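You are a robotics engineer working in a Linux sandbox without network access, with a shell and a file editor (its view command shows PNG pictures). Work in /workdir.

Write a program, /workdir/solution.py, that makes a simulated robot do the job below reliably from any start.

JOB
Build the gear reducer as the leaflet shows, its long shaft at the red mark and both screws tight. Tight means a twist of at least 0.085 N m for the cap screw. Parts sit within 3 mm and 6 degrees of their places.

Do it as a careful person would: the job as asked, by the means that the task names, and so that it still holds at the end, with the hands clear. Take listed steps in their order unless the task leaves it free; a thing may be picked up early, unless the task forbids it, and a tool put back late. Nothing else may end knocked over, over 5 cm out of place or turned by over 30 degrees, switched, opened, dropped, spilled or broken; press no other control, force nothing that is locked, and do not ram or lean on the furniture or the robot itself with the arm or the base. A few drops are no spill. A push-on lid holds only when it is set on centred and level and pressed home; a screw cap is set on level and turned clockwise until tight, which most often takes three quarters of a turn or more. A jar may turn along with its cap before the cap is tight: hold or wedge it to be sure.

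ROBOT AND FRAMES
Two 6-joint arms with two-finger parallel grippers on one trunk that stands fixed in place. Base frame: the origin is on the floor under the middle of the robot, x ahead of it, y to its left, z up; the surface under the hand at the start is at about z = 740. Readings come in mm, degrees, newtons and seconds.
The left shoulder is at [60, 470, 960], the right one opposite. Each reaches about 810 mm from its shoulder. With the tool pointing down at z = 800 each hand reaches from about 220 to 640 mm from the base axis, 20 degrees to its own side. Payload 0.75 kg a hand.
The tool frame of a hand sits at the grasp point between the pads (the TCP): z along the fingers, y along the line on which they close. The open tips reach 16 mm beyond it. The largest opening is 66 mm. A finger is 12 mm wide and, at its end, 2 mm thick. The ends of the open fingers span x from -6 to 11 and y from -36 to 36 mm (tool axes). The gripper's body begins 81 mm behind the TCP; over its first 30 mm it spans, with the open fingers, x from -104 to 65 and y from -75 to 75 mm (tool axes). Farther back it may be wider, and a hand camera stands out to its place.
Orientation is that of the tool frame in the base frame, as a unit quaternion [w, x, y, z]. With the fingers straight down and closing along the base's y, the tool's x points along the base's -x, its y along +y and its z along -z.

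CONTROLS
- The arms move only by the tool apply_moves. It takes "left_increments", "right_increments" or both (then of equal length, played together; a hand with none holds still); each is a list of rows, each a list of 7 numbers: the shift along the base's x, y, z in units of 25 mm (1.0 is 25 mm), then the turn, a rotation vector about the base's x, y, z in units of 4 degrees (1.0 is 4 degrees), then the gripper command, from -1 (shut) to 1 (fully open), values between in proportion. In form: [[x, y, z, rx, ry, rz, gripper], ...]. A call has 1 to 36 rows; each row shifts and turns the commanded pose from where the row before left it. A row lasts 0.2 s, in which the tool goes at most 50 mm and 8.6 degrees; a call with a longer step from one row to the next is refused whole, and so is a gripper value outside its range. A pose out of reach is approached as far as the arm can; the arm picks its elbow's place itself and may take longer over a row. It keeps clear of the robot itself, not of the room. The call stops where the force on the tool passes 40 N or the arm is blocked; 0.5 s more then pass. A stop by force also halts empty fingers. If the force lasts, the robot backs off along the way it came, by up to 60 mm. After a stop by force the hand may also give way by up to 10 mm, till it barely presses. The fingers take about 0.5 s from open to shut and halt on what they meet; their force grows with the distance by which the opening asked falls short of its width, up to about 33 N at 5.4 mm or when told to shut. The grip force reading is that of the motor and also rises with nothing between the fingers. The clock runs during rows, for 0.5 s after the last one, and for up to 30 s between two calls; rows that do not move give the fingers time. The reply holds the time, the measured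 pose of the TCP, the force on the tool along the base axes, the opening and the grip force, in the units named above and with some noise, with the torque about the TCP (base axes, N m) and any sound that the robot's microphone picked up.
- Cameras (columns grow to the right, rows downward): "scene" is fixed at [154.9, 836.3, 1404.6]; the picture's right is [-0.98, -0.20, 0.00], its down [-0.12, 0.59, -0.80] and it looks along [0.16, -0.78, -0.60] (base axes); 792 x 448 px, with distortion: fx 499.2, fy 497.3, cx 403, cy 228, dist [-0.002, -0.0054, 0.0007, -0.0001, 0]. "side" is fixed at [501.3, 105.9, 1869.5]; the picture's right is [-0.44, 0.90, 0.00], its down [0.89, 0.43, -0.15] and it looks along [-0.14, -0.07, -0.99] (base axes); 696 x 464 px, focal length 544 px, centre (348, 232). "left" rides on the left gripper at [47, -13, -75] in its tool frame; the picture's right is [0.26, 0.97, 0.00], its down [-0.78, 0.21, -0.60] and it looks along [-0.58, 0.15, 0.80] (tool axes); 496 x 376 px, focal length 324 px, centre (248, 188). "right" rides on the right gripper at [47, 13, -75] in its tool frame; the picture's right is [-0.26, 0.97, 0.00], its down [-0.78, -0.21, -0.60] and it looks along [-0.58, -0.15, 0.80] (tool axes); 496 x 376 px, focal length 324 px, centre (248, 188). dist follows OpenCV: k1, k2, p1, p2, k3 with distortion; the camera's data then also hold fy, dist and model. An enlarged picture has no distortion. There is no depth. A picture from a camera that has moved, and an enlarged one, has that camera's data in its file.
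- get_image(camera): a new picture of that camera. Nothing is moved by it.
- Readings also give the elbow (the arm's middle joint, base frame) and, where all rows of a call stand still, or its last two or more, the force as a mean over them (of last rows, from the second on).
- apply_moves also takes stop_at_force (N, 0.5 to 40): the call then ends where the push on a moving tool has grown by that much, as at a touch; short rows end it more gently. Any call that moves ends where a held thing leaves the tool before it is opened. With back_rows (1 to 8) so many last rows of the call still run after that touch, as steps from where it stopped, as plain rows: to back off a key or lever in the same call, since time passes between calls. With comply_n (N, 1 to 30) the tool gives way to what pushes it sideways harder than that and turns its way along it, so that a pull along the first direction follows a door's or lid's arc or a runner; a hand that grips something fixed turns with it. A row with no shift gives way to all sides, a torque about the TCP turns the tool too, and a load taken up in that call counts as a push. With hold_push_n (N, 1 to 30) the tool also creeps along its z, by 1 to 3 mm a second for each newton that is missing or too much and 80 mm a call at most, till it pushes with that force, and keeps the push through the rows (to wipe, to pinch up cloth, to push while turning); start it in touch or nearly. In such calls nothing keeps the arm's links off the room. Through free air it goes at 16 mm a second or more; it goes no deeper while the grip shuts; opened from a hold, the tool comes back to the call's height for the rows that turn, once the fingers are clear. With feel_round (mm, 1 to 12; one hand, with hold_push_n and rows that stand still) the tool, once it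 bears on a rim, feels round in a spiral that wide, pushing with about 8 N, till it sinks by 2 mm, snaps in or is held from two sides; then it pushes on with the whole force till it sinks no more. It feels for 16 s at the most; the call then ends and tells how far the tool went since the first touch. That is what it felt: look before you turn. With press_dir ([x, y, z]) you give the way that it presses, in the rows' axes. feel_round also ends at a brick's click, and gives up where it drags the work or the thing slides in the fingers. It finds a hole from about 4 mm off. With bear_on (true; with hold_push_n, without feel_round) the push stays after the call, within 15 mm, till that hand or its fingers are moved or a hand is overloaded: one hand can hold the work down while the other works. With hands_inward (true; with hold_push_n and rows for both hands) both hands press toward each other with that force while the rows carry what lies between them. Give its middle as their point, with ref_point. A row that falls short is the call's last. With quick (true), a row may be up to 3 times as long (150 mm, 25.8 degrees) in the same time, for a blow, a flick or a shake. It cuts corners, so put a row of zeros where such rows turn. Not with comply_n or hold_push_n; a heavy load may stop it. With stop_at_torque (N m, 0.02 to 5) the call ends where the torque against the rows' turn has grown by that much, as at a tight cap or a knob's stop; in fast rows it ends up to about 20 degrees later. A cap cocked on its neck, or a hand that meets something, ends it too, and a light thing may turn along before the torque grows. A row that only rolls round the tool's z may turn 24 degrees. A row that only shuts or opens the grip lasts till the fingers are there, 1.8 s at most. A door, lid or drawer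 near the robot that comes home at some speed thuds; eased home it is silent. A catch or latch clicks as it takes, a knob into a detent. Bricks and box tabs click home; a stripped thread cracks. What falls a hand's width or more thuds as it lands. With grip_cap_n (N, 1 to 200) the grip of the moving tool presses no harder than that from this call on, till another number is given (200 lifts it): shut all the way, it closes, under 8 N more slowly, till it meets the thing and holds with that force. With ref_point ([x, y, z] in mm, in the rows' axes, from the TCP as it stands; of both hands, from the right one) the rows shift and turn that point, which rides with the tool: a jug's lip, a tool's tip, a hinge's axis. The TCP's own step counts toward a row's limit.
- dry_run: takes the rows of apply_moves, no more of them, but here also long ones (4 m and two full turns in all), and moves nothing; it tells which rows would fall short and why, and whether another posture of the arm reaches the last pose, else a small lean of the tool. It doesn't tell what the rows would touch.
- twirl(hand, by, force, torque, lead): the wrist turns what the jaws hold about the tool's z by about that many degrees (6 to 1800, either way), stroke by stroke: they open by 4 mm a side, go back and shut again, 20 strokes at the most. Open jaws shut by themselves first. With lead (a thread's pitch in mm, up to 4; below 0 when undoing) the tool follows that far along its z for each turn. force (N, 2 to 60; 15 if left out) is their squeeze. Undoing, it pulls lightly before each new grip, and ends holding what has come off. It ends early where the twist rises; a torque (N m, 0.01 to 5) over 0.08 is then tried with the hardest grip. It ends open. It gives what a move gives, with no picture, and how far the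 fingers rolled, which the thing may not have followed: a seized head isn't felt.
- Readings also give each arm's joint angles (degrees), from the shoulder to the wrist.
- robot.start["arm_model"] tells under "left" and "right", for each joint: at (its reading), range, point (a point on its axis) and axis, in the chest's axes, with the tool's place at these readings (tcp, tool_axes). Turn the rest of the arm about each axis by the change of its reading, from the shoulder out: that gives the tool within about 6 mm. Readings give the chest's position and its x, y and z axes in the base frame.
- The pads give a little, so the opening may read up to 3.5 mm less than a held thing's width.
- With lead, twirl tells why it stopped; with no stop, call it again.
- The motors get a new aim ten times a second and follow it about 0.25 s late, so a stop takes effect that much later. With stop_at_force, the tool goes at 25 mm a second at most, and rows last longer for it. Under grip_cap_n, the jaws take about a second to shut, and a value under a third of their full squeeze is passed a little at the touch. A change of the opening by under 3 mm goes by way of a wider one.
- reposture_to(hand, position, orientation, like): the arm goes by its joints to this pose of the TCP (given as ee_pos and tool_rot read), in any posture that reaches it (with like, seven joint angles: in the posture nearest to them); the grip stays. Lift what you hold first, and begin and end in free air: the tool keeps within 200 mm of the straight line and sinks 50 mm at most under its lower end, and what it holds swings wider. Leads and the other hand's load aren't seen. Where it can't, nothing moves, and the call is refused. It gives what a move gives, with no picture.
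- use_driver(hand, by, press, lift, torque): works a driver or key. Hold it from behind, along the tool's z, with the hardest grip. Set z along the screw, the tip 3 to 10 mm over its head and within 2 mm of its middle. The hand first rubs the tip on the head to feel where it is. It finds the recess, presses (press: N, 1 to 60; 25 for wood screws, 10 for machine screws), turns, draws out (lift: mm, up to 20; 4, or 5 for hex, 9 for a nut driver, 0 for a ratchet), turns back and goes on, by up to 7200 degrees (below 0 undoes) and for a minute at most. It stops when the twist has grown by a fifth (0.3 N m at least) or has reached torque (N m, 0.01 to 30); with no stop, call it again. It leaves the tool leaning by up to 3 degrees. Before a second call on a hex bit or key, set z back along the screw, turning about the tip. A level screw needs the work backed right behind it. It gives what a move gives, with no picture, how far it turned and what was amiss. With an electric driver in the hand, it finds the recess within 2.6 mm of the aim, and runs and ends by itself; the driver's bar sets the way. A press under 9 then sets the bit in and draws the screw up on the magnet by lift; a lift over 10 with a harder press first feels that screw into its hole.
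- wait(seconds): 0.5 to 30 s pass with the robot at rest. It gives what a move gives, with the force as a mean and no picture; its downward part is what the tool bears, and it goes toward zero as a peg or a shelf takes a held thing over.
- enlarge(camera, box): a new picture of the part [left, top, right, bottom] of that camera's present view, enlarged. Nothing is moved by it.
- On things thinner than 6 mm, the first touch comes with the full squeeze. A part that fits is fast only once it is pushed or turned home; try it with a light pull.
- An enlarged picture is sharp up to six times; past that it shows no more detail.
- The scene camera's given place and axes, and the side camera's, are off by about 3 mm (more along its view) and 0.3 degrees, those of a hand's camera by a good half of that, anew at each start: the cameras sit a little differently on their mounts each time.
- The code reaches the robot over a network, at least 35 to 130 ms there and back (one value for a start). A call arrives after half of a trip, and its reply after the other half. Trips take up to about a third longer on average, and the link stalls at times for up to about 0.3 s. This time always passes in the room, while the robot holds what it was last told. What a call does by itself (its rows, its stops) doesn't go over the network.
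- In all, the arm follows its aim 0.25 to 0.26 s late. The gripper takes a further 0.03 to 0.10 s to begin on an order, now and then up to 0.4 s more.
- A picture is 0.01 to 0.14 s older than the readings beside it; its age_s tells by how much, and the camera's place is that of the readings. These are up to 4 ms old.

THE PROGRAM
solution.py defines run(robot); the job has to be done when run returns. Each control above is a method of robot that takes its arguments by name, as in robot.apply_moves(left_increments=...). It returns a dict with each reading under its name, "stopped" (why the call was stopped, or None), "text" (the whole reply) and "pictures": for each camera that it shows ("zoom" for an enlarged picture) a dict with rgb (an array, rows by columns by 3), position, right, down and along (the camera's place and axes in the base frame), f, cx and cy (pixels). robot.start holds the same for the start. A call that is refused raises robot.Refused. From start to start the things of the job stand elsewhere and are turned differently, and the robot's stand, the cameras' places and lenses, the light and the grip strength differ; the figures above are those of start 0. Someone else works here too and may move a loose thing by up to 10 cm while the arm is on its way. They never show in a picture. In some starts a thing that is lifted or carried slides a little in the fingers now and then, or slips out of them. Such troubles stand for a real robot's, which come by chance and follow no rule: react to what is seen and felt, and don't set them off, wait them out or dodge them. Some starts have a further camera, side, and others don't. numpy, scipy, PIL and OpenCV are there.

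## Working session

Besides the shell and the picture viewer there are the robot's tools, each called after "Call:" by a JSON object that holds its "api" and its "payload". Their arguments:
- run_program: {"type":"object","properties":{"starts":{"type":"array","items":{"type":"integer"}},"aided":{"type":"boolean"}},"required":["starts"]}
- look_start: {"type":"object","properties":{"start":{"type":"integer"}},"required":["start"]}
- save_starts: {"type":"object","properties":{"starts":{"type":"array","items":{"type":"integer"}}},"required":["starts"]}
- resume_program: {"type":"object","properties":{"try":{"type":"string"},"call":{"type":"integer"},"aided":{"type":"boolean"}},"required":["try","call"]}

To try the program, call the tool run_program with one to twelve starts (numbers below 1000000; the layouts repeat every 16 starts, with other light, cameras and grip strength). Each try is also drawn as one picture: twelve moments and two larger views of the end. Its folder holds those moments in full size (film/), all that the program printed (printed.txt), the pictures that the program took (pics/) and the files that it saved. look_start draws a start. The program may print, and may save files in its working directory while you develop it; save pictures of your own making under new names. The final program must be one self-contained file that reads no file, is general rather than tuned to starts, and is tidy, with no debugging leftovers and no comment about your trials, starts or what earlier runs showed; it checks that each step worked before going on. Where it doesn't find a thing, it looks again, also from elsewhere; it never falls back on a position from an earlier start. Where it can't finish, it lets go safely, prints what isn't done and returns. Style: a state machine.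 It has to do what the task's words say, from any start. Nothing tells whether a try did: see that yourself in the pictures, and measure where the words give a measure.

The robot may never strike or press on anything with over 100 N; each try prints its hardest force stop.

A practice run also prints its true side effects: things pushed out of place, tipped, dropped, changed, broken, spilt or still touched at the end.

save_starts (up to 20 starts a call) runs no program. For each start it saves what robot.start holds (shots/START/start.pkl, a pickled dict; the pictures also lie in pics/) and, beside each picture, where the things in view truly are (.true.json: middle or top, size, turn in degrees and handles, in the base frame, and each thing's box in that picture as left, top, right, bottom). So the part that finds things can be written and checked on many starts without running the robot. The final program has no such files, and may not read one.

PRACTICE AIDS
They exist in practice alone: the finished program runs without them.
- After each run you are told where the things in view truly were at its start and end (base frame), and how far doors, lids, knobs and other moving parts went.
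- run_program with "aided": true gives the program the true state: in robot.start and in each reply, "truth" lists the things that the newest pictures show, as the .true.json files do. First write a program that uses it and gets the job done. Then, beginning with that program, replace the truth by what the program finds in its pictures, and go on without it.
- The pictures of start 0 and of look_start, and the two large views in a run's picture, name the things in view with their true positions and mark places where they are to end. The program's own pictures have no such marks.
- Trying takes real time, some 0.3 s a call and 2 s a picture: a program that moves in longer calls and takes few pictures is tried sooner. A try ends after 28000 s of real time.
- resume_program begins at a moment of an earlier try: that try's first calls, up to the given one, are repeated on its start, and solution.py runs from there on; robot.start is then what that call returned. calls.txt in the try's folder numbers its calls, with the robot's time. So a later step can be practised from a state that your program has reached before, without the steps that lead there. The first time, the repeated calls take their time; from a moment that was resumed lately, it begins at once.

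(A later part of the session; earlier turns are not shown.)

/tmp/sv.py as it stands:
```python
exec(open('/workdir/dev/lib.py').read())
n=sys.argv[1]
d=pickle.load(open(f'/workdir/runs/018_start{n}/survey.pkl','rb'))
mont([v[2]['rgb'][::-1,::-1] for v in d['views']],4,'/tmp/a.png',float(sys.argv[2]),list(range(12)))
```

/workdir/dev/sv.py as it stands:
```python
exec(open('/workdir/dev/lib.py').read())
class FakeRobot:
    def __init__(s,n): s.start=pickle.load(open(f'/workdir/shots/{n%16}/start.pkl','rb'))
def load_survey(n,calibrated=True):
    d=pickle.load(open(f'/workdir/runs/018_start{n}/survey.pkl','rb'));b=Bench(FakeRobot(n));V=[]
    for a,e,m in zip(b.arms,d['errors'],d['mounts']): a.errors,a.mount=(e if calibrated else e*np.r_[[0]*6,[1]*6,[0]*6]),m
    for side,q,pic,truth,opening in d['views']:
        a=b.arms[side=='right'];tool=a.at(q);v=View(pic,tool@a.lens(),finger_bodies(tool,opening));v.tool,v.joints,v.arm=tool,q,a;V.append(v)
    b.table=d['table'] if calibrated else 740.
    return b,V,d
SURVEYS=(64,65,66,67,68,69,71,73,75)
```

```bash
cd /workdir; cat src/40*
```

```text
# ---------------------------------------------------------------- the shapes of the things
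# Each shape stands on its origin with z up.

def lying(angle, height):
    return pose(rot(1, angle), (0, 0, height))


class Shape:
    name = ""
    period = 0.0     # the turn after which it looks the same; 0 if it is round
    grain = 1.2      # about half the distance between its edges
    height = 0.0
    radius = 0.0     # of its footprint
    solids = ()
    width = 0.0      # between the fingers
    pinch = 0.0      # the height at which it is gripped
    paint = None     # the colour by which it is first noticed,
    patch = (0, 0)   # the least and the most area of that colour,
    spot = (0, 0, 0)  # the middle of that area,
    span = 8.0       # and how far off that middle may seem to be
    rests = [np.eye(4)]  # the ways in which it can rest on a level

    def bodies(self):
        return [(np.eye(4), solid) for solid in self.solids]

    def turns(self, T):
        """The turns about the vertical at which to try it, resting like T, when nothing is known of its turn."""
        period, radius = (self.period, self.radius) if tilt_of(T) < 45 else (360, max(self.radius, self.height / 2))
        count = int(period / np.degrees(1.8 * self.grain / radius)) + 1
        return (np.arange(count) - count // 2) * period / count


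class Base(Shape):
    """The red mark lies at -x."""
    name, period, grain, height, radius = "base", 360.0, 2.5, 92.0, 144.0
    paint, patch, spot, span = "red", (300, 1300), (-116, -32, 15), 12.0
    plate, seats, posts = 14.0, (-60.0, 0.0, 60.0), (-118.0, 118.0)
    solids = [block(-135, 135, -50, 50, 0, 14.5)] + [cylinder(8, 15, 92, x) for x in posts]

    def edges(self, eye):
        pockets = [contour(eye, rectangle(x - 24.7, x + 24.7, -29.75, 29.75), 15, 18, LIGHTER, 6, True) for x in self.seats]
        tops = [circle(r, 92, change, 12, x) for x in self.posts for r, change in ((2.7, LIGHTER), (7.85, DARKER))]
        return np.vstack(pockets + tops + [contour(eye, rectangle(-95.4, 95.4, -36.85, 36.85), 15, 18, LIGHTER, 6),
                                           contour(eye, rectangle(-131.1, -101.1, -46, -18), 15.2, 15.2, OFF_RED, 5)])


class Housing(Shape):
    period, radius, pinch, patch, spot = 180.0, 35.0, 12.5, (1200, 4800), (0, 0, 8)

    def __init__(self, paint, change, height, boss):
        self.name, self.paint, self.change, self.height, self.boss = paint + " housing", paint, change, height, boss
        self.width = 2 * boss
        self.solids = [prism(rounded(29, 24, 7.7), 0, 4.4), cylinder(boss, 4.4, height)]

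    def edges(self, eye):
        return np.vstack([contour(eye, rounded(29, 24, 7.7), 0, 4.4, self.change, 3.5),
                          circle(14.58, self.height, ANY), circle(self.boss - 0.82, self.height, ANY)])


class Bearing(Shape):
    name, grain, height, radius, width, pinch = "bearing", 0.8, 12.0, 13.0, 26.0, 9.5
    paint, patch, spot, span = "red", (60, 480), (0, 0, 12), 6.0
    solids = [cylinder(13, 0, 12)]

    def edges(self, eye):
        return np.vstack([circle(10.85, 12, OFF_RED), circle(7.2, 12, -OFF_RED, 24), circle(12.65, 12, DARKER),
                          circle(5.6, 12, LIGHTER, 20)])


class Shaft(Shape):
    radius, width, pinch, paint, patch, spot, span = 8.0, 12.0, 53.0, "odd", (300, 2200), (0, 0, 42), 14.0
    rests = [np.eye(4), lying(92, 8.6)]

    def __init__(self, name, collar, height, change):
        self.name, self.collar, self.height, self.change = name + " shaft", collar, height, change
        self.solids = [cylinder(4.8, 0, 16), cylinder(8, 16, collar), cylinder(6.3, collar, 67), cylinder(4.8, 67, 80)]
        if height > 81:
            self.solids.append(cylinder(3.9, 80, height - 1))

    def edges(self, eye):
        edges = [cylinder_outline(eye, 8, 16, self.collar - 0.4, self.change, 20), flanks(eye, 4.8, 1, 16, self.change, 4),
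                 flanks(eye, 6.45, self.collar, 66, self.change, 10), flanks(eye, 4.8, 67, 79, self.change, 5)]
        if self.collar > 20:
            edges.append(flanks(eye, 8, 16, self.collar, self.change, 6))
        tip, top = (3.95, self.height - 1) if self.height > 81 else (4.8, 79.2)
        if self.height > 81:
            edges.append(flanks(eye, tip, 82, top, self.change, 5))
        return np.vstack(edges + [far_arc(eye, tip, top, self.change, 8), circle(2.9, self.height, ANY, 12)])


class Gear(Shape):
    grain, height, disc, hub, width, pinch = 0.9, 22.0, 10.0, 14.0, 28.0, 16.5

    def __init__(self, name, teeth, paint, patch):
        self.name, self.period, self.radius = name + " gear", 360 / teeth, teeth + 2.0
        self.paint, self.patch, self.spot, self.span = paint, patch, (0, 0, 10), teeth / 3
        tooth = [(-2.5, -2.0), (0, -1.4), (2, -0.55), (2, 0.55), (0, 1.4), (-2.5, 2.0)]
        self.outline = np.array([(teeth + out) * unit(k * self.period + np.degrees(side / teeth))
                                 for k in range(teeth) for out, side in tooth])
        self.solids = [cylinder(teeth + 2.3, 0, self.disc), cylinder(self.hub, self.disc, self.height)]

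    def edges(self, eye):
        teeth = contour(eye, self.outline, self.disc, self.disc, ANY, 99)
        return np.vstack([teeth[np.isin(np.arange(len(teeth)) % 6, (1, 2, 3))], circle(self.hub - 0.6, self.height, ANY, 40)])


class Bar(Shape):
    name, period, grain, height, radius, width, pinch = "bridge bar", 180.0, 2.0, 10.0, 131.0, 28.0, 3.5
    paint, patch, spot, span = "yellow", (50, 300), (0, 0, 10), 7.0
    rests = [shift(z=11)]
    solids = [block(-130, 130, -14, 14, 0, 10)]

    def edges(self, eye):
        return np.vstack([contour(eye, rectangle(-130, 130, -14, 14), 10, 10, ANY, 6)]
                         + [circle(7, 10, OFF_YELLOW, 16, x) for x in Base.seats]
                         + [circle(3.3, 10, ANY, 10, x) for x in Base.posts])


class Screw(Shape):
    name, grain, radius, shank, height, width, pinch = "screw", 0.8, 5.0, 36.0, 42.0, 9.7, 39.0
    paint, patch, spot = "odd", (100, 650), (0, 0, 24)
    rests = [np.eye(4), lying(86.8, 2.8)]
    solids = [cylinder(2.9, 0.5, shank), cylinder(4.8, shank, height)]

    def edges(self, eye):
        return np.vstack([cylinder_outline(eye, 4.83, self.shank + 0.2, self.height - 0.5, LIGHTER, 24),
                          flanks(eye, 4.83, self.shank, self.height - 0.5, LIGHTER, 3), circle(3.3, self.height, LIGHTER, 16),
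                          cylinder_outline(eye, 2.9, 2.0, self.shank, LIGHTER, 12), flanks(eye, 2.9, 2, self.shank, LIGHTER, 10)])


class Wheel(Shape):
    name, height, radius, width, pinch = "hand wheel", 22.0, 21.0, 42.0, 14.5
    paint, patch, spot = "green", (800, 2800), (0, 0, 17)
    solids = [cylinder(9, 0, 10), cylinder(21, 10, 22)]

    def edges(self, eye):
        return np.vstack([cylinder_outline(eye, 20.9, 10.5, 21.5, OFF_GREEN, 48), circle(20.3, 22, ANY, 24)])


class Rack(Shape):
    """The wooden stand of the shafts."""
    name, period, grain, height, radius = "rack", 360.0, 3.0, 22.0, 128.0
    paint, patch, spot, span = "yellow", (9000, 32000), (0, -30, 14), 36.0
    solids = ([block(-90, 90, -25, 25, 0, 22), block(-90, 90, -92, -25, 0, 6)]
              + [cylinder(radius, 6, top, x, -66) for x in Base.seats for radius, top in ((8, 10), (4.5, 22))])

    def edges(self, eye):
        return np.vstack([contour(eye, rectangle(-90, 90, -25, 25), 22, 22, ANY, 8),
                          contour(eye, rectangle(-90, 90, -92, -25), 6, 6, ANY, 8)])


class ToolBlock(Shape):
    """The metal stand of the screws, with the screwdriver in it."""
    name, period, grain, height, radius = "tool block", 360.0, 2.5, 130.0, 110.0
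    paint, patch, spot, span = "orange", (500, 5500), (43, 0, 95), 18.0
    solids = [block(-65, 65, -29, 29, 0, 30), cylinder(18, 30, 132, 43)]

    def edges(self, eye):
        outline = rectangle(-65, 65, -29, 29)
        return np.vstack([contour(eye, outline, 30, 30, ANY, 6), contour(eye, outline, 0, 30, ANY, 12)]
                         + [contour(eye, polygon(4.9, 12) + [x, 0], 40, 46, LIGHTER) for x in (-43, -9)])


class Sticks(Shape):
    """What the bridge bar lies on at first."""
    name, height, radius = "sticks", 12.0, 100.0
    solids = [block(x - 6, x + 6, -32, 32, 0, 12) for x in (-88, 88)]


class Assembly(Base):
    """The base with the things that sit on it; their poses count from the base."""
    grain = 1.5

    def __init__(self):
        self.things = []

    def bodies(self):
        return super().bodies() + [body for thing in self.things for body in thing.bodies()]

    def edges(self, eye):
        return np.vstack([super().edges(eye)] + [moved(thing.pose, thing.shape.edges(carry(inv(thing.pose), [eye])[0]))
                                                 for thing in self.things])

    def axis(self, along):
        """How far the last thing that was seated there is off its place."""
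        offsets = [thing.pose[:2, 3] - [along, 0] for thing in self.things if abs(thing.pose[0, 3] - along) < 9]
        return np.clip(offsets[-1], -1.2, 1.2) if offsets else np.zeros(2)


class Thing:
    def __init__(self, shape, T):
        self.shape, self.pose = shape, T

    def bodies(self):
        return [(self.pose @ T, solid) for T, solid in self.shape.bodies()]


BASE, BEARING, BAR, SCREW, WHEEL = Base(), Bearing(), Bar(), Screw(), Wheel()
RACK, TOOL_BLOCK, STICKS = Rack(), ToolBlock(), Sticks()
BLUE_HOUSING, GREEN_HOUSING = Housing("blue", OFF_BLUE, 22.75, 18.6), Housing("green", OFF_GREEN, 19.65, 20.5)
LONG_SHAFT, SHORT_SHAFT = Shaft("long", 19.0, 98.0, ANY), Shaft("short", 19.0, 81.0, LIGHTER)
STEPPED_SHAFT = Shaft("stepped", 41.0, 81.0, OFF_YELLOW)
SMALL_GEAR, LARGE_GEAR = Gear("small", 20, "red", (700, 2800)), Gear("large", 40, "yellow", (3000, 8500))
COMES_WITH = {  # what is found along with a shape, and where
    RACK: [(shape, shift(x, 0, 6)) for shape, x in zip((STEPPED_SHAFT, LONG_SHAFT, SHORT_SHAFT), Base.seats)],
    TOOL_BLOCK: [(SCREW, shift(x, 0, 4)) for x in (-43, -9)],
    BAR: [(STICKS, shift(z=-12))]}


# ---------------------------------------------------------------- the hand, in the tool frame

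PINCH = np.array([3.0, 0.0, 14.0])  # where the fingers, which lean inward, meet a thing
FINGER = np.array([  # z, x from, x to, and inner and outer face counted from the tip's inner face
    [16, -2, 8, 0, 1.5], [0, -8, 13, 1, 7], [-20, -15, 19, 3, 15], [-35, -21, 25, 4, 23], [-50, -26, 32, 5.5, 27],
    [-72, -18, 22, 6, 27]])
PALM = ((-18, 23, -75, 75, -104, -72), (43, 67, -25, 25, -93, -69), (-104, -35, -23, 23, -125, -81),
        (-36, 36, -24, 24, -200, -100))
FINGER_SOLIDS = [Solid([[x, side * y, z] for z, *row in FINGER for x in row[:2] for y in row[2:]]) for side in (-1, 1)]


class Fingers(Shape):
    """The outline of the open fingers as the hand's own camera sees it."""
    period, grain = 360.0, 2.0

    def edges(self, eye):
        left = np.vstack([segment([7, 32.77, 16], [-1.47, 32.77, 16], [0, -1, 1], LIGHTER, 8),
                          segment([-1.47, 32.77, 16], [-14.21, 36.24, -20], [-1, 0, 0], LIGHTER, 12),
                          segment([8.06, 35.66, 16], [13.49, 46.28, -10], [1, 0, 0], LIGHTER, 12)])
        return np.vstack([left, left * ([1, -1, 1] * 3 + [1, 1, 1])])


def finger_bodies(tool, opening):
    return [(tool @ shift(y=side * opening / 2), solid) for side, solid in zip((-1, 1), FINGER_SOLIDS)]


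def box_points(x0, x1, y0, y1, z0, z1, step):
    axes = [np.linspace(a, b, int(np.ceil((b - a) / step)) + 1) for a, b in ((x0, x1), (y0, y1), (z0, z1))]
    points = np.stack(np.meshgrid(*axes), -1).reshape(-1, 3)
    return points[((points == [x0, y0, z0]) | (points == [x1, y1, z1])).any(1)]


@lru_cache(16)
def hand_points(opening, tips=True):
    """Points spread over the hand's surface."""
    points = [box_points(*box, 15) for box in PALM]
    points = [box[box[:, 2] >= box[:, 2].max() - 70] for box in points]
    for z in np.arange(16 if tips else 8, -72, -8):
        x0, x1, inner, outer = (np.interp(-z, -FINGER[:, 0], column) for column in FINGER.T[1:])
        ring = box_points(x0, x1, inner + opening / 2, outer + opening / 2, z, z, 12)
        points += [ring, ring * [1, -1, 1]]
    return np.vstack(points)
```

```bash
cd /workdir; cat src/50* src/55*
```

```text
# ---------------------------------------------------------------- what is known of the bench, and moving over it

DOWN = np.diag([-1.0, 1.0, -1.0])
TABLE = 740.0  # about; the calibration finds it
LOOSELY = (6, 6, 90, 60, 60, 40)  # how far a fit may turn (degrees) and shift (mm) from its guess
ERROR_SPREAD = np.array([1.5] * 3 + [2.5] * 3 + [0.2] * 3 + [1.5] * 3 + [0.5, 0.5, 0.1, 5, 5, 2])  # of Arm.errors


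def hand_pose(point, heading, pitch, lean=0.0):
    """The tool with its pinch at the point, its camera looking toward heading and its fingers pitched that way."""
    R = rot(2, heading) @ rot(0, lean) @ rot(1, -np.asarray(pitch)) @ DOWN
    pinch = PINCH + np.clip(np.asarray(pitch)[..., None] / 10, -3.5, 3.5) * [1, 0, 0]  # toward the pads' lower corner
    return pose(R, point - (R @ pinch[..., None])[..., 0])


def surroundings(thing, margin):
    """Points round a thing, for an enlarged picture of it."""
    corners = np.vstack([carry(T, solid.corners) for T, solid in thing.bodies()])
    return np.vstack([corners + step for step in np.c_[margin * unit([0, 90, 180, 270]), np.zeros(4)]])


class Bench:
    def __init__(self, robot):
        self.robot = robot
        self.arms = [Arm(robot, "left"), Arm(robot, "right")]
        self.table = TABLE
        self.reducer = Thing(Assembly(), np.eye(4))
        self.things = []  # all that is known to stand on the table, the reducer included
        self.area = np.zeros((0, 2))  # points that are known to lie on the table
        self.fingers = {}

    def bodies(self, without=None):
        return [body for thing in self.things if thing is not without for body in thing.bodies()]

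    def all_of(self, shape):
        return [thing for thing in self.things if thing.shape is shape]

    def support(self, point, without=None):
        """The level of what lies under the point."""
        tops = [carry(T, solid.corners)[:, 2].max() for T, solid in self.bodies(without)
                if solid.hides(carry(inv(T), [[*point[:2], self.table]]), carry(inv(T), [[*point[:2], 2000]])[0], 0)[0]]
        return max([self.table] + [top for top in tops if top < point[2] + 12])

    # ---- looking

    def view_from(self, arm, tool, picture=None):
        """What the arm's camera shows with the tool there; without a picture, only its geometry is of use."""
        view = View(picture or self.robot.start["pictures"][arm.side], tool @ arm.lens(), finger_bodies(tool, arm.opening()))
        view.tool = tool
        return view

    def look(self, arm, points=None):
        """A picture from the arm's camera, enlarged round the points if there are any."""
        if points is None:
            picture = self.robot.get_image(camera=arm.side)["pictures"][arm.side]
        else:
            whole = self.view_from(arm, arm.tool())
            pixels = np.clip(whole.pixels(points), 0, whole.size)
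            half = whole.size * np.clip(((pixels.max(0) - pixels.min(0)) / whole.size).max(), 1 / 6, 1) / 2
            middle = np.clip((pixels.max(0) + pixels.min(0)) / 2, half, whole.size - half)
            box = np.r_[middle - half, middle + half].round(1).tolist()
            picture = self.robot.enlarge(camera=arm.side, box=box)["pictures"]["zoom"]
        return self.view_from(arm, arm.at(arm.inverse(camera_pose(picture) @ inv(arm.mount))), picture)

    def measure_fingers(self, arm, picture):
        """Measures, in a whole picture, where the camera sits with respect to the open fingers."""
        match = fit(View(picture, arm.mount), Fingers(), np.eye(4), (0.15, 0.15, 0.15, 2, 2, 2), 4)
        if match.quality > 0.8:
            self.fingers[arm] = inv(arm.mount) @ match.pose, match.weights([0.1] * 3 + [0.15] * 3)
            arm.errors[6:12] = to_twist(inv(arm.mount) @ inv(match.pose) @ arm.mount)

    def calibrate(self, sightings):
        """Finds the joints' zeros, the cameras' seats, the table's height and the base's pose; gives what is left over.

        A sighting is the arm's number, its joint readings, the base's pose in the camera's frame and the weights of that."""
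        sides, joints, seen, weights = (np.array(column) for column in zip(*sightings))

        def places(x):
            found = np.zeros_like(seen)
            for k, arm in enumerate(self.arms):
                arm.errors, own = x[18 * k:18 * k + 18], sides == k
                found[own] = arm.at(joints[own]) @ arm.lens() @ seen[own]
            return found

        def misses(x):
            bases = weights @ to_twist(inv(upright(x[36:39], x[39])) @ places(x))[..., None]
            seats = [weight @ to_twist(arm.lens() @ fingers) for arm, (fingers, weight) in self.fingers.items()]
            return np.r_[x[:36] / np.tile(ERROR_SPREAD, 2), (x[38] - TABLE) / 2, np.ravel(seats), bases.ravel()]

        x = np.concatenate([arm.errors for arm in self.arms])
        first = places(x)[0]
        x = least_squares(misses, np.r_[x, first[:2, 3], self.table, yaw_of(first)], loss="soft_l1", f_scale=2.0, ftol=1e-4).x
        self.table, self.reducer.pose = x[38], upright(x[36:39], x[39])
        return np.sqrt(np.mean(misses(x)[37:] ** 2))

    # ---- moving

    def clearance(self, tools, points, limit=40.0, without=None):
        """For each tool pose, how near the points (tool frame) come to the table or to a thing."""
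        world = carry(tools, points).reshape(-1, 3)
        nearest = np.minimum(world[:, 2] - self.table, limit)
        for thing in self.things if len(world) else []:
            corners = surroundings(thing, limit)
            around = within(world, corners.min(0), corners.max(0) + limit)
            for T, solid in thing.bodies() if len(around) and thing is not without else []:
                corners = carry(T, solid.corners)
                near = around[within(world[around], corners.min(0) - limit, corners.max(0) + limit)]
                nearest[near] = np.minimum(nearest[near], solid.depth(carry(inv(T), world[near])))
        return nearest.reshape(len(tools), len(points)).min(-1)

    def moving_points(self, arm):
        points = hand_points(max(arm.opening(), arm.grip))
        if arm.load:
            points = np.vstack([points] + [carry(arm.in_hand, solid.corners * [k, 1, 1])
                                           for solid in arm.load.solids for k in np.linspace(0, 1, 8)])
        return points

    def travel(self, arm, goal):
        """Takes the tool to the goal, in an arch as high as it takes to pass over the things."""
        start, end = arm.joints(arm.tool()), arm.joints(goal)
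        share = np.linspace(0, 1, 25)[:, None]
        level = arm.at(start + (end - start) * share)
        points = self.moving_points(arm)
        ends = self.clearance(level[[0, -1]], points)
        along = np.r_[0, np.cumsum(norm(np.diff(level[:, :3, 3], axis=0), axis=1))]
        wanted = np.minimum(25, np.minimum(ends[0] - 1 + along / 3, ends[1] - 1 + (along[-1] - along) / 3))
        options = []
        for top in self.table + np.arange(0, 300, 25):
            tools = level.copy()
            tools[:, 2, 3] = np.maximum(tools[:, 2, 3], top)
            path = arm.joints(tools)
            path[:, 2] = np.maximum(path[:, 2], min(start[2], end[2], 24))
            spare = (self.clearance(arm.at(path), points, 26) - wanted).min()
            options.append((min(spare, 0), -top, path))
            if spare >= 0:
                break
        path = max(options, key=lambda option: option[:2])[2]
        rise, fall = (np.linspace(a, b, 5) for a, b in ((start, path[0]), (path[-1], end)))
        if max(o[0] for o in options) < -2: say("   tight travel", arm.side, goal[:3, 3], max(o[:2] for o in options))  #dev
        if arm.follow(np.vstack([rise[1:], path[1:], fall[1:]]), 25.0 if arm.load else 35.0):
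            raise Setback("the %s hand was stopped on its way" % arm.side)

    def park(self, arm):
        """Takes the arm out to its own side, high over the table."""
        goal = hand_pose(np.r_[arm.shoulder[0] + 300, arm.shoulder[1] * 1.1, self.table + 240], 0, 0)
        if norm(arm.tool()[:3, 3] - goal[:3, 3]) > 40:
            self.travel(arm, goal)

    def make_way_for(self, arm):
        for other in self.arms:
            if other is not arm:
                self.park(other)

    def viewpoints(self, arm, point, distances, pitches, turns, leans=(0,), room=30.0):
        """The tool poses, of those asked for, from which the camera sees the point over the fingers and the hand is free."""
        distance, pitch, turn, lean = grid(distances, pitches, turns, leans)
        tools = hand_pose(np.zeros(3), arm.bearing(point) + turn, pitch, lean)
        sight = arm.mount[:3, 3] + (arm.mount[:3, :3] @ [0, -0.25, 0.97]) * distance[:, None]
        tools[:, :3, 3] = point - (tools[:, :3, :3] @ sight[..., None])[..., 0]
        tools = tools[arm.ease(tools) > 5]
        return tools[self.clearance(tools, self.moving_points(arm), room + 1) > room]


# ---------------------------------------------------------------- finding things

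STANDING = (1, 1, 90, 20, 20, 4)
LYING = (8, 8, 8, 10, 10, 10)
NOTICED = (BEARING, BLUE_HOUSING, GREEN_HOUSING, SMALL_GEAR, LARGE_GEAR, WHEEL)  # even where they aren't looked for


def is_upright(T):
    return tilt_of(T) < 45


def middle_of(thing):
    return carry(thing.pose, [[0, 0, thing.shape.height / 2]])[0]


def identify(bench, arm, view, shapes, pixel):
    """The thing, of one of these shapes, that shows as a patch at the pixel; or None."""
    spread = STANDING if bench.things else LOOSELY
    found = []
    for shape in shapes:
        for rest in shape.rests:
            spot = carry(rest, [shape.spot])[0]
            guesses = upright(view.on_level(pixel, bench.table + spot[2]), shape.turns(rest)) @ pose(p=-spot) @ rest
            found.append((fit(view, shape, guesses, spread if is_upright(rest) else LYING, shape.span), shape))
    confirmed = []
    for rough, shape in found:
        if rough.quality > 0.4 and rough.share > 0.35:
            close = bench.look(arm, surroundings(Thing(shape, rough.pose), 12))
            match = fit(close, shape, rough.pose, spread if is_upright(rough.pose) else LYING, 4)
            match = fit(close, shape, match.pose, spread if is_upright(rough.pose) else LYING)
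            say("  identify", shape.name, rough.quality, rough.share, match.quality, match.share, match.pose[:3, 3], yaw_of(match.pose), tilt_of(match.pose), show(shape.name, close, (shape, match.pose, ())))  #dev
            if match.quality > 0.6 and match.share > (0.7 if shape is BAR else 0.5):
                confirmed.append((match.count, Thing(shape, match.pose)))
    return max(confirmed, key=lambda entry: entry[0])[1] if confirmed else None


def set_on_support(bench, thing, eye):
    """Moves a thing that was just seen along the line of sight, till it rests on what lies under it."""
    T = thing.pose
    if is_upright(T):
        level = bench.support(T[:3, 3], thing)
        if thing.shape is BAR and T[2, 3] > level + 6:
            level += STICKS.height
        thing.pose = upright(eye + (T[:3, 3] - eye) * (level - eye[2]) / (T[2, 3] - eye[2]), yaw_of(T))


def register(bench, thing, wanted):
    """Enters a thing that was found: as a new one if one is missing, else as a known one that has been moved."""
    def distance(other):
        return norm(middle_of(other) - middle_of(thing))

    twin = min(bench.all_of(thing.shape), key=distance, default=None)
    if twin and distance(twin) < (15 if thing.shape in wanted else 125):
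        twin.pose = thing.pose
    elif thing.shape is BASE:
        bench.reducer.pose = thing.pose
        bench.things.append(bench.reducer)
    elif thing.shape in wanted:
        bench.things.append(thing)
        if not len(bench.area):
            bench.things += [Thing(shape, thing.pose @ T) for shape, T in COMES_WITH.get(thing.shape, [])]


def notice(bench, arm, missing):
    """Takes a picture and enters what it shows and isn't known yet; missing tells which shapes are looked for."""
    view = bench.look(arm)
    show("search", view)  #dev
    for area, paint, pixel in sorted(view.patches(bench.table + 12), key=lambda patch: -patch[0]):
        wanted, point = missing(), view.on_level(pixel, bench.table)
        shapes = [shape for shape in dict.fromkeys([*wanted, *(NOTICED if bench.things else ())])
                  if shape.paint == paint and shape.patch[0] < area < shape.patch[1]]
        if not shapes or point[0] < 100 or min(norm(point[:2] - other.shoulder[:2]) for other in bench.arms) > 800:
            continue
        seated = [Thing(thing.shape, bench.reducer.pose @ thing.pose) for thing in bench.reducer.shape.things]
        known = [body for thing in bench.things + seated for body in thing.bodies()
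                 if thing is not bench.reducer and paint in (thing.shape.paint, "odd")]
        if unhidden(point[None], view.T[:3, 3], view.screens + known, 1.0)[0]:
            thing = identify(bench, arm, view, shapes, pixel)
            if thing:
                set_on_support(bench, thing, view.T[:3, 3])
                register(bench, thing, wanted)


def search(bench, missing, near=None, looks=24):
    """Looks over the table from one place after another, first near the point, till nothing is missing."""
    cells = np.column_stack(grid(np.arange(190, 740, 30), np.arange(-630, 631, 30), [bench.table + 10]))
    interest = np.ones(len(cells)) if near is None else 0.003 + np.exp(-norm(cells[:, :2] - near[:2], axis=1) / 70)
    options = []
    for arm in bench.arms:
        bearing, reach, pitch, turn = grid(np.arange(-72, 13, 12), (290, 390, 480), (-20, 0), (-30, 0, 30))
        bearing = bearing * np.sign(arm.shoulder[1])
        points = np.c_[arm.shoulder[:2] + reach[:, None] * unit(bearing), np.full(len(reach), bench.table + 250)]
        tools = hand_pose(points, bearing + turn, pitch)
        for tool in tools[arm.ease(tools) > 3]:
            view = bench.view_from(arm, tool)
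            seen = view.inside(view.pixels(cells), 35) & (norm(cells - view.T[:3, 3], axis=1) < 480)
            seen[seen] = unhidden(cells[seen], view.T[:3, 3], finger_bodies(tool, MAX_OPENING), 7)
            options.append((arm, tool, seen))

    def gain(option):
        other, goal, covered = option
        return interest[covered].sum() / (1 + norm(goal[:3, 3] - other.tool()[:3, 3]) / 600 + 0.6 * (other is not arm))

    for _ in range(looks):
        if not missing():
            return
        arm, tool, seen = options.pop(int(np.argmax([gain(option) for option in options])))
        arm.grip = MAX_OPENING
        bench.make_way_for(arm)
        bench.travel(arm, tool)
        notice(bench, arm, missing)
        interest[seen] *= 0.15


def inspect(bench, arm, thing):
    """Measures the pose of a loose thing under the hand; takes it off the list if it isn't there."""
    shape, old = thing.shape, thing.pose
    view, others = bench.look(arm, surroundings(thing, 14)), bench.bodies(thing)
    turns = shape.turns(old)
    guesses = about(middle_of(thing), spin(turns[np.abs(turns) < 9.1])) @ old
    match = fit(view, shape, guesses, (3, 3, 90, 20, 20, 4) if is_upright(old) else LYING, 14, others)
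    match = fit(view, shape, match.pose, (3, 3, 90, 20, 20, 4) if is_upright(old) else LYING, 0, others)
    T = match.pose
    level = min((old[2, 3], bench.support(T[:3, 3], thing)), key=lambda z: abs(z - T[2, 3]))
    if match.quality > 0.45 and abs(level - T[2, 3]) < 5 and tilt_of(T) < 6:
        eye = view.T[:3, 3]
        T = upright(eye + (T[:3, 3] - eye) * (level - eye[2]) / (T[2, 3] - eye[2]), yaw_of(T))
        match = fit(view, shape, T, (0.3, 0.3, 90, 20, 20, 1), 0, others, shape.pinch)
        T = upright([*carry(match.pose, [[0, 0, shape.pinch]])[0, :2], level], yaw_of(match.pose))
    say("  inspect", shape.name, match.quality, match.count, to_twist(inv(old) @ match.pose), show(shape.name, view, (shape, match.pose, others)))  #dev
    if match.quality < 0.48 or match.count < 14:
        bench.things.remove(thing)
        raise Lost(shape, old[:3, 3], "isn't where it was")
    thing.pose = T


def sight_load(bench, arm):
    """Measures how the load sits in the fingers, where it may have slid or swivelled; tells whether that worked."""
    shape = arm.load
    slides = shift(z=-np.arange(0, shape.height - shape.pinch + 1, 5.0))
    view = bench.look(arm, np.vstack([surroundings(Thing(shape, arm.held().pose @ T), 6) for T in slides[[0, -1]]]))
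    others, spread = bench.bodies(), (3, 3, 3, 2, 2, 2)

    def best(poses):
        rough = fit(view, shape, view.tool @ poses, spread, 3, others, shape.pinch)
        return fit(view, shape, rough.pose, spread, 0, others, shape.pinch)

    match = best(arm.in_hand)
    if match.quality < 0.7:
        swivels = about(PINCH, pose(rot(1, np.arange(-24, 25, 8.0))))
        other = best(swivels[:, None] @ arm.in_hand @ slides)
        match = other if other.quality > match.quality + 0.12 and other.count > match.count else match
    say("  held", match.quality, match.count, to_twist(inv(view.tool @ arm.in_hand @ shift(z=shape.pinch)) @ match.pose @ shift(z=shape.pinch)), arm.opening(), show("held", view, (shape, match.pose, others)))  #dev
    if match.quality > 0.5 and match.count > 15:
        arm.in_hand = inv(view.tool) @ match.pose
        return True
    return False


def sight_base(bench, arm, point, wide=False):
    """Measures the reducer's pose in a picture of the part round the point; tells whether enough of it showed."""
    reducer, old = bench.reducer, bench.reducer.pose
    view = bench.look(arm, None if wide else point + box_points(-70, 70, -70, 70, -30, 0, 140))
    others = (Thing(arm.load, view.tool @ arm.in_hand).bodies() if arm.load else []) + bench.bodies(reducer)
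    match = fit(view, reducer.shape, old, (0.3, 0.3, 1.5, 4, 4, 1), 5, others)
    if wide and match.quality < 0.6:
        for span, turns in ((25, np.arange(-8, 9, 2)), (110, np.arange(-30, 31, 3))):
            rough = fit(view, reducer.shape, old @ spin(turns), (0.3, 0.3, 9, 90, 90, 1), span, others)
            other = fit(view, reducer.shape, rough.pose, (0.3, 0.3, 1.5, 4, 4, 1), 5, others)
            match = other if other.count > match.count and match.quality < 0.6 else match
    say("  base", match.quality, match.count, to_twist(inv(old) @ match.pose), show("base", view, (reducer.shape, match.pose, others)))  #dev
    if match.quality > 0.5 and match.count > 45:
        here = carry(inv(old), [point])
        reducer.pose = upright([0, 0, old[2, 3]], yaw_of(match.pose))
        reducer.pose[:2, 3] += (carry(match.pose, here) - carry(reducer.pose, here))[0, :2]
        return True
    return False
```

```bash
cd /workdir; cat src/60*; cat dev/planall.py
```

```text
# ---------------------------------------------------------------- the leaflet's steps, and how to hold things for them

class Step:
    """A shape's place on the base. Catches are the levels at which it may hang on its way down, each with its cure."""

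    def __init__(self, shape, along, level, catches, play=2.5, slop=2.8, yaw=0.0):
        self.shape, self.along, self.place = shape, along, upright([along, 0, level], yaw)
        self.catches = [(height - level, cure) for height, cure in catches]
        self.entry = self.catches[0][0]
        self.play = play  # it is let go at most this far above its place
        self.slop = slop  # and must then be seen at most this far above or below


class Tightening:
    def __init__(self, along):
        self.shape, self.along = SCREW, along


def leaflet():
    first, middle, last = Base.seats
    housings = list(zip((BLUE_HOUSING, GREEN_HOUSING, BLUE_HOUSING), Base.seats))
    foot, lower, upper, posts, top = 24.0, 43.0, 65.0, Base.height, Base.height + BAR.height
    long, short, hexagon = (foot + LONG_SHAFT.height, "feel"), (foot + SHORT_SHAFT.height, "feel"), (foot + 64.5, "roll")
    return ([Step(shape, x, Base.plate, [(18, "feel")], 1.8, 1.7, 90) for shape, x in housings]
            + [Step(BEARING, x, 28, [(Base.plate + shape.height, "feel")], shape.height - 16.5, 2.2) for shape, x in housings]
            + [Step(shape, x, foot, [(40, "feel")], slop=5) for shape, x in zip((LONG_SHAFT, SHORT_SHAFT, STEPPED_SHAFT), Base.seats)]
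            + [Step(SMALL_GEAR, first, lower, [long, short, hexagon]),
               Step(LARGE_GEAR, middle, lower, [short, hexagon, (lower + 8, "roll")]),
               Step(SMALL_GEAR, middle, upper, [short, hexagon]),
               Step(LARGE_GEAR, last, upper, [short, hexagon, (upper + 8, "roll")]),
               Step(BAR, 0, posts, [long, short])]
            + [Step(SCREW, x, top - SCREW.shank + THREAD, [(top, "feel"), (posts, "feel")], slop=5) for x in Base.posts]
            + [Tightening(x) for x in Base.posts]
            + [Step(WHEEL, first, short[0], [(long[0] - 1, "roll")])])


THREAD = 6.5  # how far a screw stands out when it rests on the start of its thread
PITCHES, HEADINGS = np.arange(-35, 61, 5.0), np.arange(0, 360, 10.0)
GAP, RELEASE_GAP = 7.0, 4.0  # between each open finger and the thing
HOVER = 18.0  # how far over the first catch a held thing is lined up
HAND_OVER = 3.0  # what setting a thing down and taking it again adds to the strain of a plan


def hand_on(shape, T, heading, pitch):
    """The tool on a thing at T; the heading counts from the thing's own turn."""
    return T @ hand_pose(np.array([0, 0, shape.pinch]), heading, pitch)


def every_grip(shape, T):
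    """The tool poses on a thing at T, by pitch (rows) and heading."""
    pitch, heading = np.meshgrid(PITCHES, HEADINGS, indexing="ij")
    return hand_on(shape, T, heading, pitch)


def strain(arm, tools, rise):
    """How awkward it is for the arm to be at the tool poses, and up to rise above them; infinite out of reach."""
    ease = np.minimum(arm.ease(tools), arm.ease(shift(z=rise) @ tools))
    turned = tools @ pose(DOWN)
    askew = wrap(yaw_of(turned) - arm.bearing(tools[..., :3, 3]))
    return np.where(ease > 0, (tilt_of(turned) / 25) ** 2 + (askew / 80) ** 2 + np.maximum(0, 2 - ease / 10) ** 2, np.inf)


def awkwardness(bench, arm, tools, rise, points, without=None):
    """The strain, and more where the points of the hand have little room."""
    costs = strain(arm, tools, rise)
    usable = np.isfinite(costs)
    room = bench.clearance(tools[usable], points, 9, without)
    costs[usable] += np.where(room < 0.7, np.inf, (3 - room / 3) ** 2 / 2)
    return costs


def taking(bench, arm, thing):
    shape = thing.shape
    costs = awkwardness(bench, arm, every_grip(shape, thing.pose), 35, hand_points(shape.width + 2 * GAP))
    level = np.abs(every_grip(shape, thing.pose)[..., 2, 1]) < 0.2
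    return np.where(level & ((HEADINGS % 180 == 0) | (shape is not BAR)), costs, np.inf)


def putting(bench, arm, step, tools):
    """The awkwardness of tool poses at a step's place; their last axis goes once round it."""
    costs = awkwardness(bench, arm, tools, step.entry + HOVER, hand_points(step.shape.width + 2 * RELEASE_GAP, False))
    if any(cure == "roll" for _, cure in step.catches):
        costs = costs + sum(2.0 * np.isinf(np.roll(costs, k, -1)) for k in (-3, -2, -1, 1, 2, 3))
    return costs


def setting_down(bench, arm, shape, tools, without=None):
    return awkwardness(bench, arm, tools, 35, hand_points(shape.width + 2 * GAP), without)


def pair(shape, take, put):
    """The best way to take and to put at one pitch: its cost, the pitch's row and the two headings' columns."""
    total = take[:, :, None] + put[:, None, :]
    if shape.period == 180:
        total = np.where((HEADINGS[:, None] - HEADINGS) % 180 == 0, total, np.inf)
    return (total.min(), *np.unravel_index(total.argmin(), total.shape))


def free_spots(bench, shape, without=None):
    """Places on the table with room for the shape, and what the lack of more room costs at each."""
    spots = np.column_stack(grid(np.arange(200, 700, 25), np.arange(-600, 601, 25), [bench.table]))
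    planes = ConvexHull(bench.area).equations
    spots = spots[(spots[:, :2] @ planes[:, :2].T + planes[:, 2]).max(1) < -shape.radius / 3]
    room = np.full(len(spots), 99.0)
    for T, solid in bench.bodies(without):
        outline = ConvexHull(carry(T, solid.corners)[:, :2]).equations
        room = np.minimum(room, (spots[:, :2] @ outline[:, :2].T + outline[:, 2]).max(1) - min(shape.radius, 45))
    return spots[room > 12], (np.maximum(0, 70 - room[room > 12]) / 30) ** 2


def likely_spots(spots, costs, count):
    """The cheapest spots that lie some way from each other."""
    chosen = []
    for k in np.argsort(costs)[:np.isfinite(costs).sum()]:
        if len(chosen) < count and all(norm(spots[k] - other) > 60 for other in chosen):
            chosen.append(spots[k])
    return chosen


class Leg:
    """An arm takes a thing with a grip, to its place or, where there is a spot, to that spot on the table."""

    def __init__(self, cost, arm, thing, row, column, spot=None):
        self.cost, self.arm, self.thing, self.spot = cost, arm, thing, spot
        self.pitch, self.heading = PITCHES[row], HEADINGS[column]


def legs_by_a_spot(bench, shape, thing, first, take, second, put):
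    """Legs that bring the thing to where it can be taken again, by the second arm, and put in its place."""
    spots, costs = free_spots(bench, shape, thing)
    for arm, other_end in ((first, take), (second, put)):
        tools = hand_pose(spots[:, None] + [0, 0, shape.pinch], arm.bearing(spots)[:, None], PITCHES)
        costs = costs + (strain(arm, tools, 35) + other_end.min(1)).min(1)
    for spot in likely_spots(spots, costs, 3):
        down, up = (setting_down(bench, arm, shape, every_grip(shape, pose(p=spot)), thing) for arm in (first, second))
        for k in range(18 if shape.period == 180 else 1):
            cost, row, column, _ = pair(shape, take, np.roll(down, -k, 1))
            cost += pair(shape, np.roll(up, -k, 1), put)[0] + HAND_OVER * (2 if shape is SCREW else 1)
            yield Leg(cost, first, thing, row, column, upright(spot, HEADINGS[k]))


def best_leg(bench, step, variety):
    """The next leg toward doing the step, or None; with variety, grips a little less than the best get their turn."""
    shape, chance = step.shape, np.random.default_rng(variety)
    puts = {arm: putting(bench, arm, step, every_grip(shape, bench.reducer.pose @ step.place)) for arm in bench.arms}
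    takes = {(arm, thing): taking(bench, arm, thing) + min(variety, 3) * chance.random(puts[arm].shape)
             for arm in bench.arms for thing in bench.all_of(shape)}
    legs = []
    for (arm, thing), take in takes.items():
        cost, row, column, _ = pair(shape, take, puts[arm])
        legs.append(Leg(cost, arm, thing, row, column))
    first, thing = min(takes, key=lambda key: takes[key].min())
    second = min(puts, key=lambda arm: puts[arm].min())
    if shape is not BAR and takes[first, thing].min() + puts[second].min() + HAND_OVER < min(leg.cost for leg in legs):
        legs += legs_by_a_spot(bench, shape, thing, first, takes[first, thing], second, puts[second])
    return min((leg for leg in legs if np.isfinite(leg.cost)), key=lambda leg: leg.cost, default=None)


def aim_at_place(bench, arm, step):
    """The pose in which the arm had best seat its load, or None if it can't."""
    turns = np.array([0.0, 180.0]) if step.shape.period == 180 else HEADINGS
    poses = bench.reducer.pose @ step.place @ spin(turns)
    costs = putting(bench, arm, step, poses @ inv(arm.in_hand))
    return turns[costs.argmin()] if np.isfinite(costs.min()) else None


def aim_at_table(bench, arm, spot=None):
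    """The pose in which the arm had best set its load down, on the spot if it can; or None."""
    shape = arm.load
    spots, costs = free_spots(bench, shape)
    costs = costs + strain(arm, upright(spots[:, None], HEADINGS[::3]) @ inv(arm.in_hand), 35).min(1)
    choices = [upright(point, HEADINGS) for point in likely_spots(spots, costs, 4)]
    if spot is not None:
        choices.insert(0, spot @ spin(np.array([0.0, 180.0]) if shape.period == 180 else HEADINGS))
    for poses in choices:
        costs = awkwardness(bench, arm, poses @ inv(arm.in_hand), 35, hand_points(shape.width + 2 * RELEASE_GAP, False))
        if np.isfinite(costs.min()):
            return poses[costs.argmin()]
    return None


def vantage(bench, arm, tool, point):
    """A pose near the tool's, with the load above all of the reducer, from which much of that shows round the point."""
    reducer = bench.reducer
    ahead = np.r_[unit(yaw_of(tool @ pose(DOWN))), 0]
    lowest = carry(tool, bench.moving_points(arm))[:, 2].min()
    back, side, up = grid((0, 40, 80, 120), (-40, 0, 40), max(bench.table + 135 - lowest, 0) + np.array([0, 30]))
    tools = pose(p=np.outer(-back, ahead) + np.outer(side, np.cross([0, 0, 1], ahead)) + np.outer(up, [0, 0, 1])) @ tool
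    points = carry(reducer.pose, own_edges(reducer.shape, carry(inv(reducer.pose), [(tools[0] @ arm.lens())[:3, 3]])[0])[:, :3])
    weights = np.where(norm(points[:, :2] - point[:2], axis=1) < 80, 1.0, 0.4)
    scores = 20 * np.minimum(arm.ease(tools) - 2, 0) - np.hypot(back, side) / 3 - up / 3
    scores += 5 * (bench.clearance(tools, bench.moving_points(arm), 12) - 12)
    for k, option in enumerate(tools):
        view = bench.view_from(arm, option)
        load = Thing(arm.load, option @ arm.in_hand).bodies() if arm.load else []
        seen = view.inside(view.pixels(points)) & unhidden(points, view.T[:3, 3], view.screens + load, 1)
        scores[k] += min(weights[seen].sum(), 140)
    return tools[scores.argmax()]


def stroke_plan(bench, head):
    """The arm, pitch and headings (from, to) with which a screw's head is best turned; None if no arm reaches it."""
    options = []
    for arm in bench.arms:
        for pitch in np.arange(0, 56, 5.0):
            headings = arm.bearing(head) + np.arange(-140, 141, 5.0)
            tools = hand_pose(head, headings, pitch)
            fine = np.isfinite(strain(arm, tools, 12))
            fine[fine] = bench.clearance(tools[fine], hand_points(SCREW.width + 2 * RELEASE_GAP, False), 5) > 2
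            ends = np.flatnonzero(np.diff(np.r_[0, fine, 0])).reshape(-1, 2)
            options += [(headings[b - 1] - headings[a] - 1.5 * pitch, arm, pitch, headings[b - 1], headings[a])
                        for a, b in ends if b - a > 4]
    return max(options, key=lambda option: option[0])[1:] if options else None
exec(open('/workdir/dev/sv.py').read())
say=lambda *a:None
names={'ball bearing':BEARING,'long shaft':LONG_SHAFT,'short shaft':SHORT_SHAFT,'stepped shaft':STEPPED_SHAFT,'small gear':SMALL_GEAR,'large gear':LARGE_GEAR,'bridge bar':BAR,'hand wheel':WHEEL}
BLOCKS={}
for o in pickle.load(open('/workdir/dev/det.pkl','rb')):
    if o[2]=='tool block' and o[5]>.55: BLOCKS[o[0]%16]=o[7]
def layout(n):
    b=Bench(FakeRobot(n));seen=[]
    for m in (n,n+16):
      for f in glob.glob(f'/workdir/shots/{m}/pics/*.true.json'):
        T=json.load(open(f));T=T['things'] if isinstance(T,dict) else T
        for t in T:
            if any(t['name']==k and norm(np.subtract(t['centre'],c))<12 for k,c in seen): continue
            seen.append((t['name'],t['centre']));P=upright([*t['centre'][:2],t['foot_top_z'][0]],t['yaw'])
            if t['name']=='reducer base': b.reducer.pose=P;b.things.append(b.reducer);continue
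            s=names.get(t['name']) or (BLUE_HOUSING if t['size'][2]>21 else GREEN_HOUSING);b.things.append(Thing(s,P))
            if s is BAR: b.things.append(Thing(STICKS,P@shift(z=-12)))
            if s is LONG_SHAFT: b.things.append(Thing(RACK,P@shift(z=-6)))
    if n in BLOCKS:
        P=upright([*BLOCKS[n][:2,3],740],yaw_of(BLOCKS[n]));b.things+=[Thing(TOOL_BLOCK,P)]+[Thing(s,P@T) for s,T in COMES_WITH[TOOL_BLOCK]]
    b.area=np.array([t.pose[:2,3] for t in b.things]);return b
if __name__=='__main__':
  for n in map(int,sys.argv[1:]):
    b=layout(n);t0=time.time();out=f'L{n} ({len(b.things)}) '
    for st in leaflet():
        if isinstance(st,Tightening):
            r=stroke_plan(b,carry(b.reducer.pose,[[st.along,0,105]])[0]);out+='| T '+(f'{r[0].side[0]} p{r[1]:.0f} {r[2]-r[3]:.0f}deg ' if r else 'NONE ');continue
        if not b.all_of(st.shape): out+='| ? ';continue
        out+='| '+st.shape.name.split()[-1][:3]+' '
        for k in range(3):
            leg=best_leg(b,st,0)
            if leg is None: out+='NONE ';b.things.remove(b.all_of(st.shape)[0]);break
            out+=f'{leg.arm.side[0]}{leg.pitch:.0f}:{leg.cost:.0f}'+('>' if leg.spot is not None else ' ')
            if leg.spot is None: b.things.remove(leg.thing);break
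            leg.thing.pose=leg.spot
        b.reducer.shape.things.append(Thing(st.shape,st.place))
    print(out,f'{time.time()-t0:.0f}s',flush=True)
```

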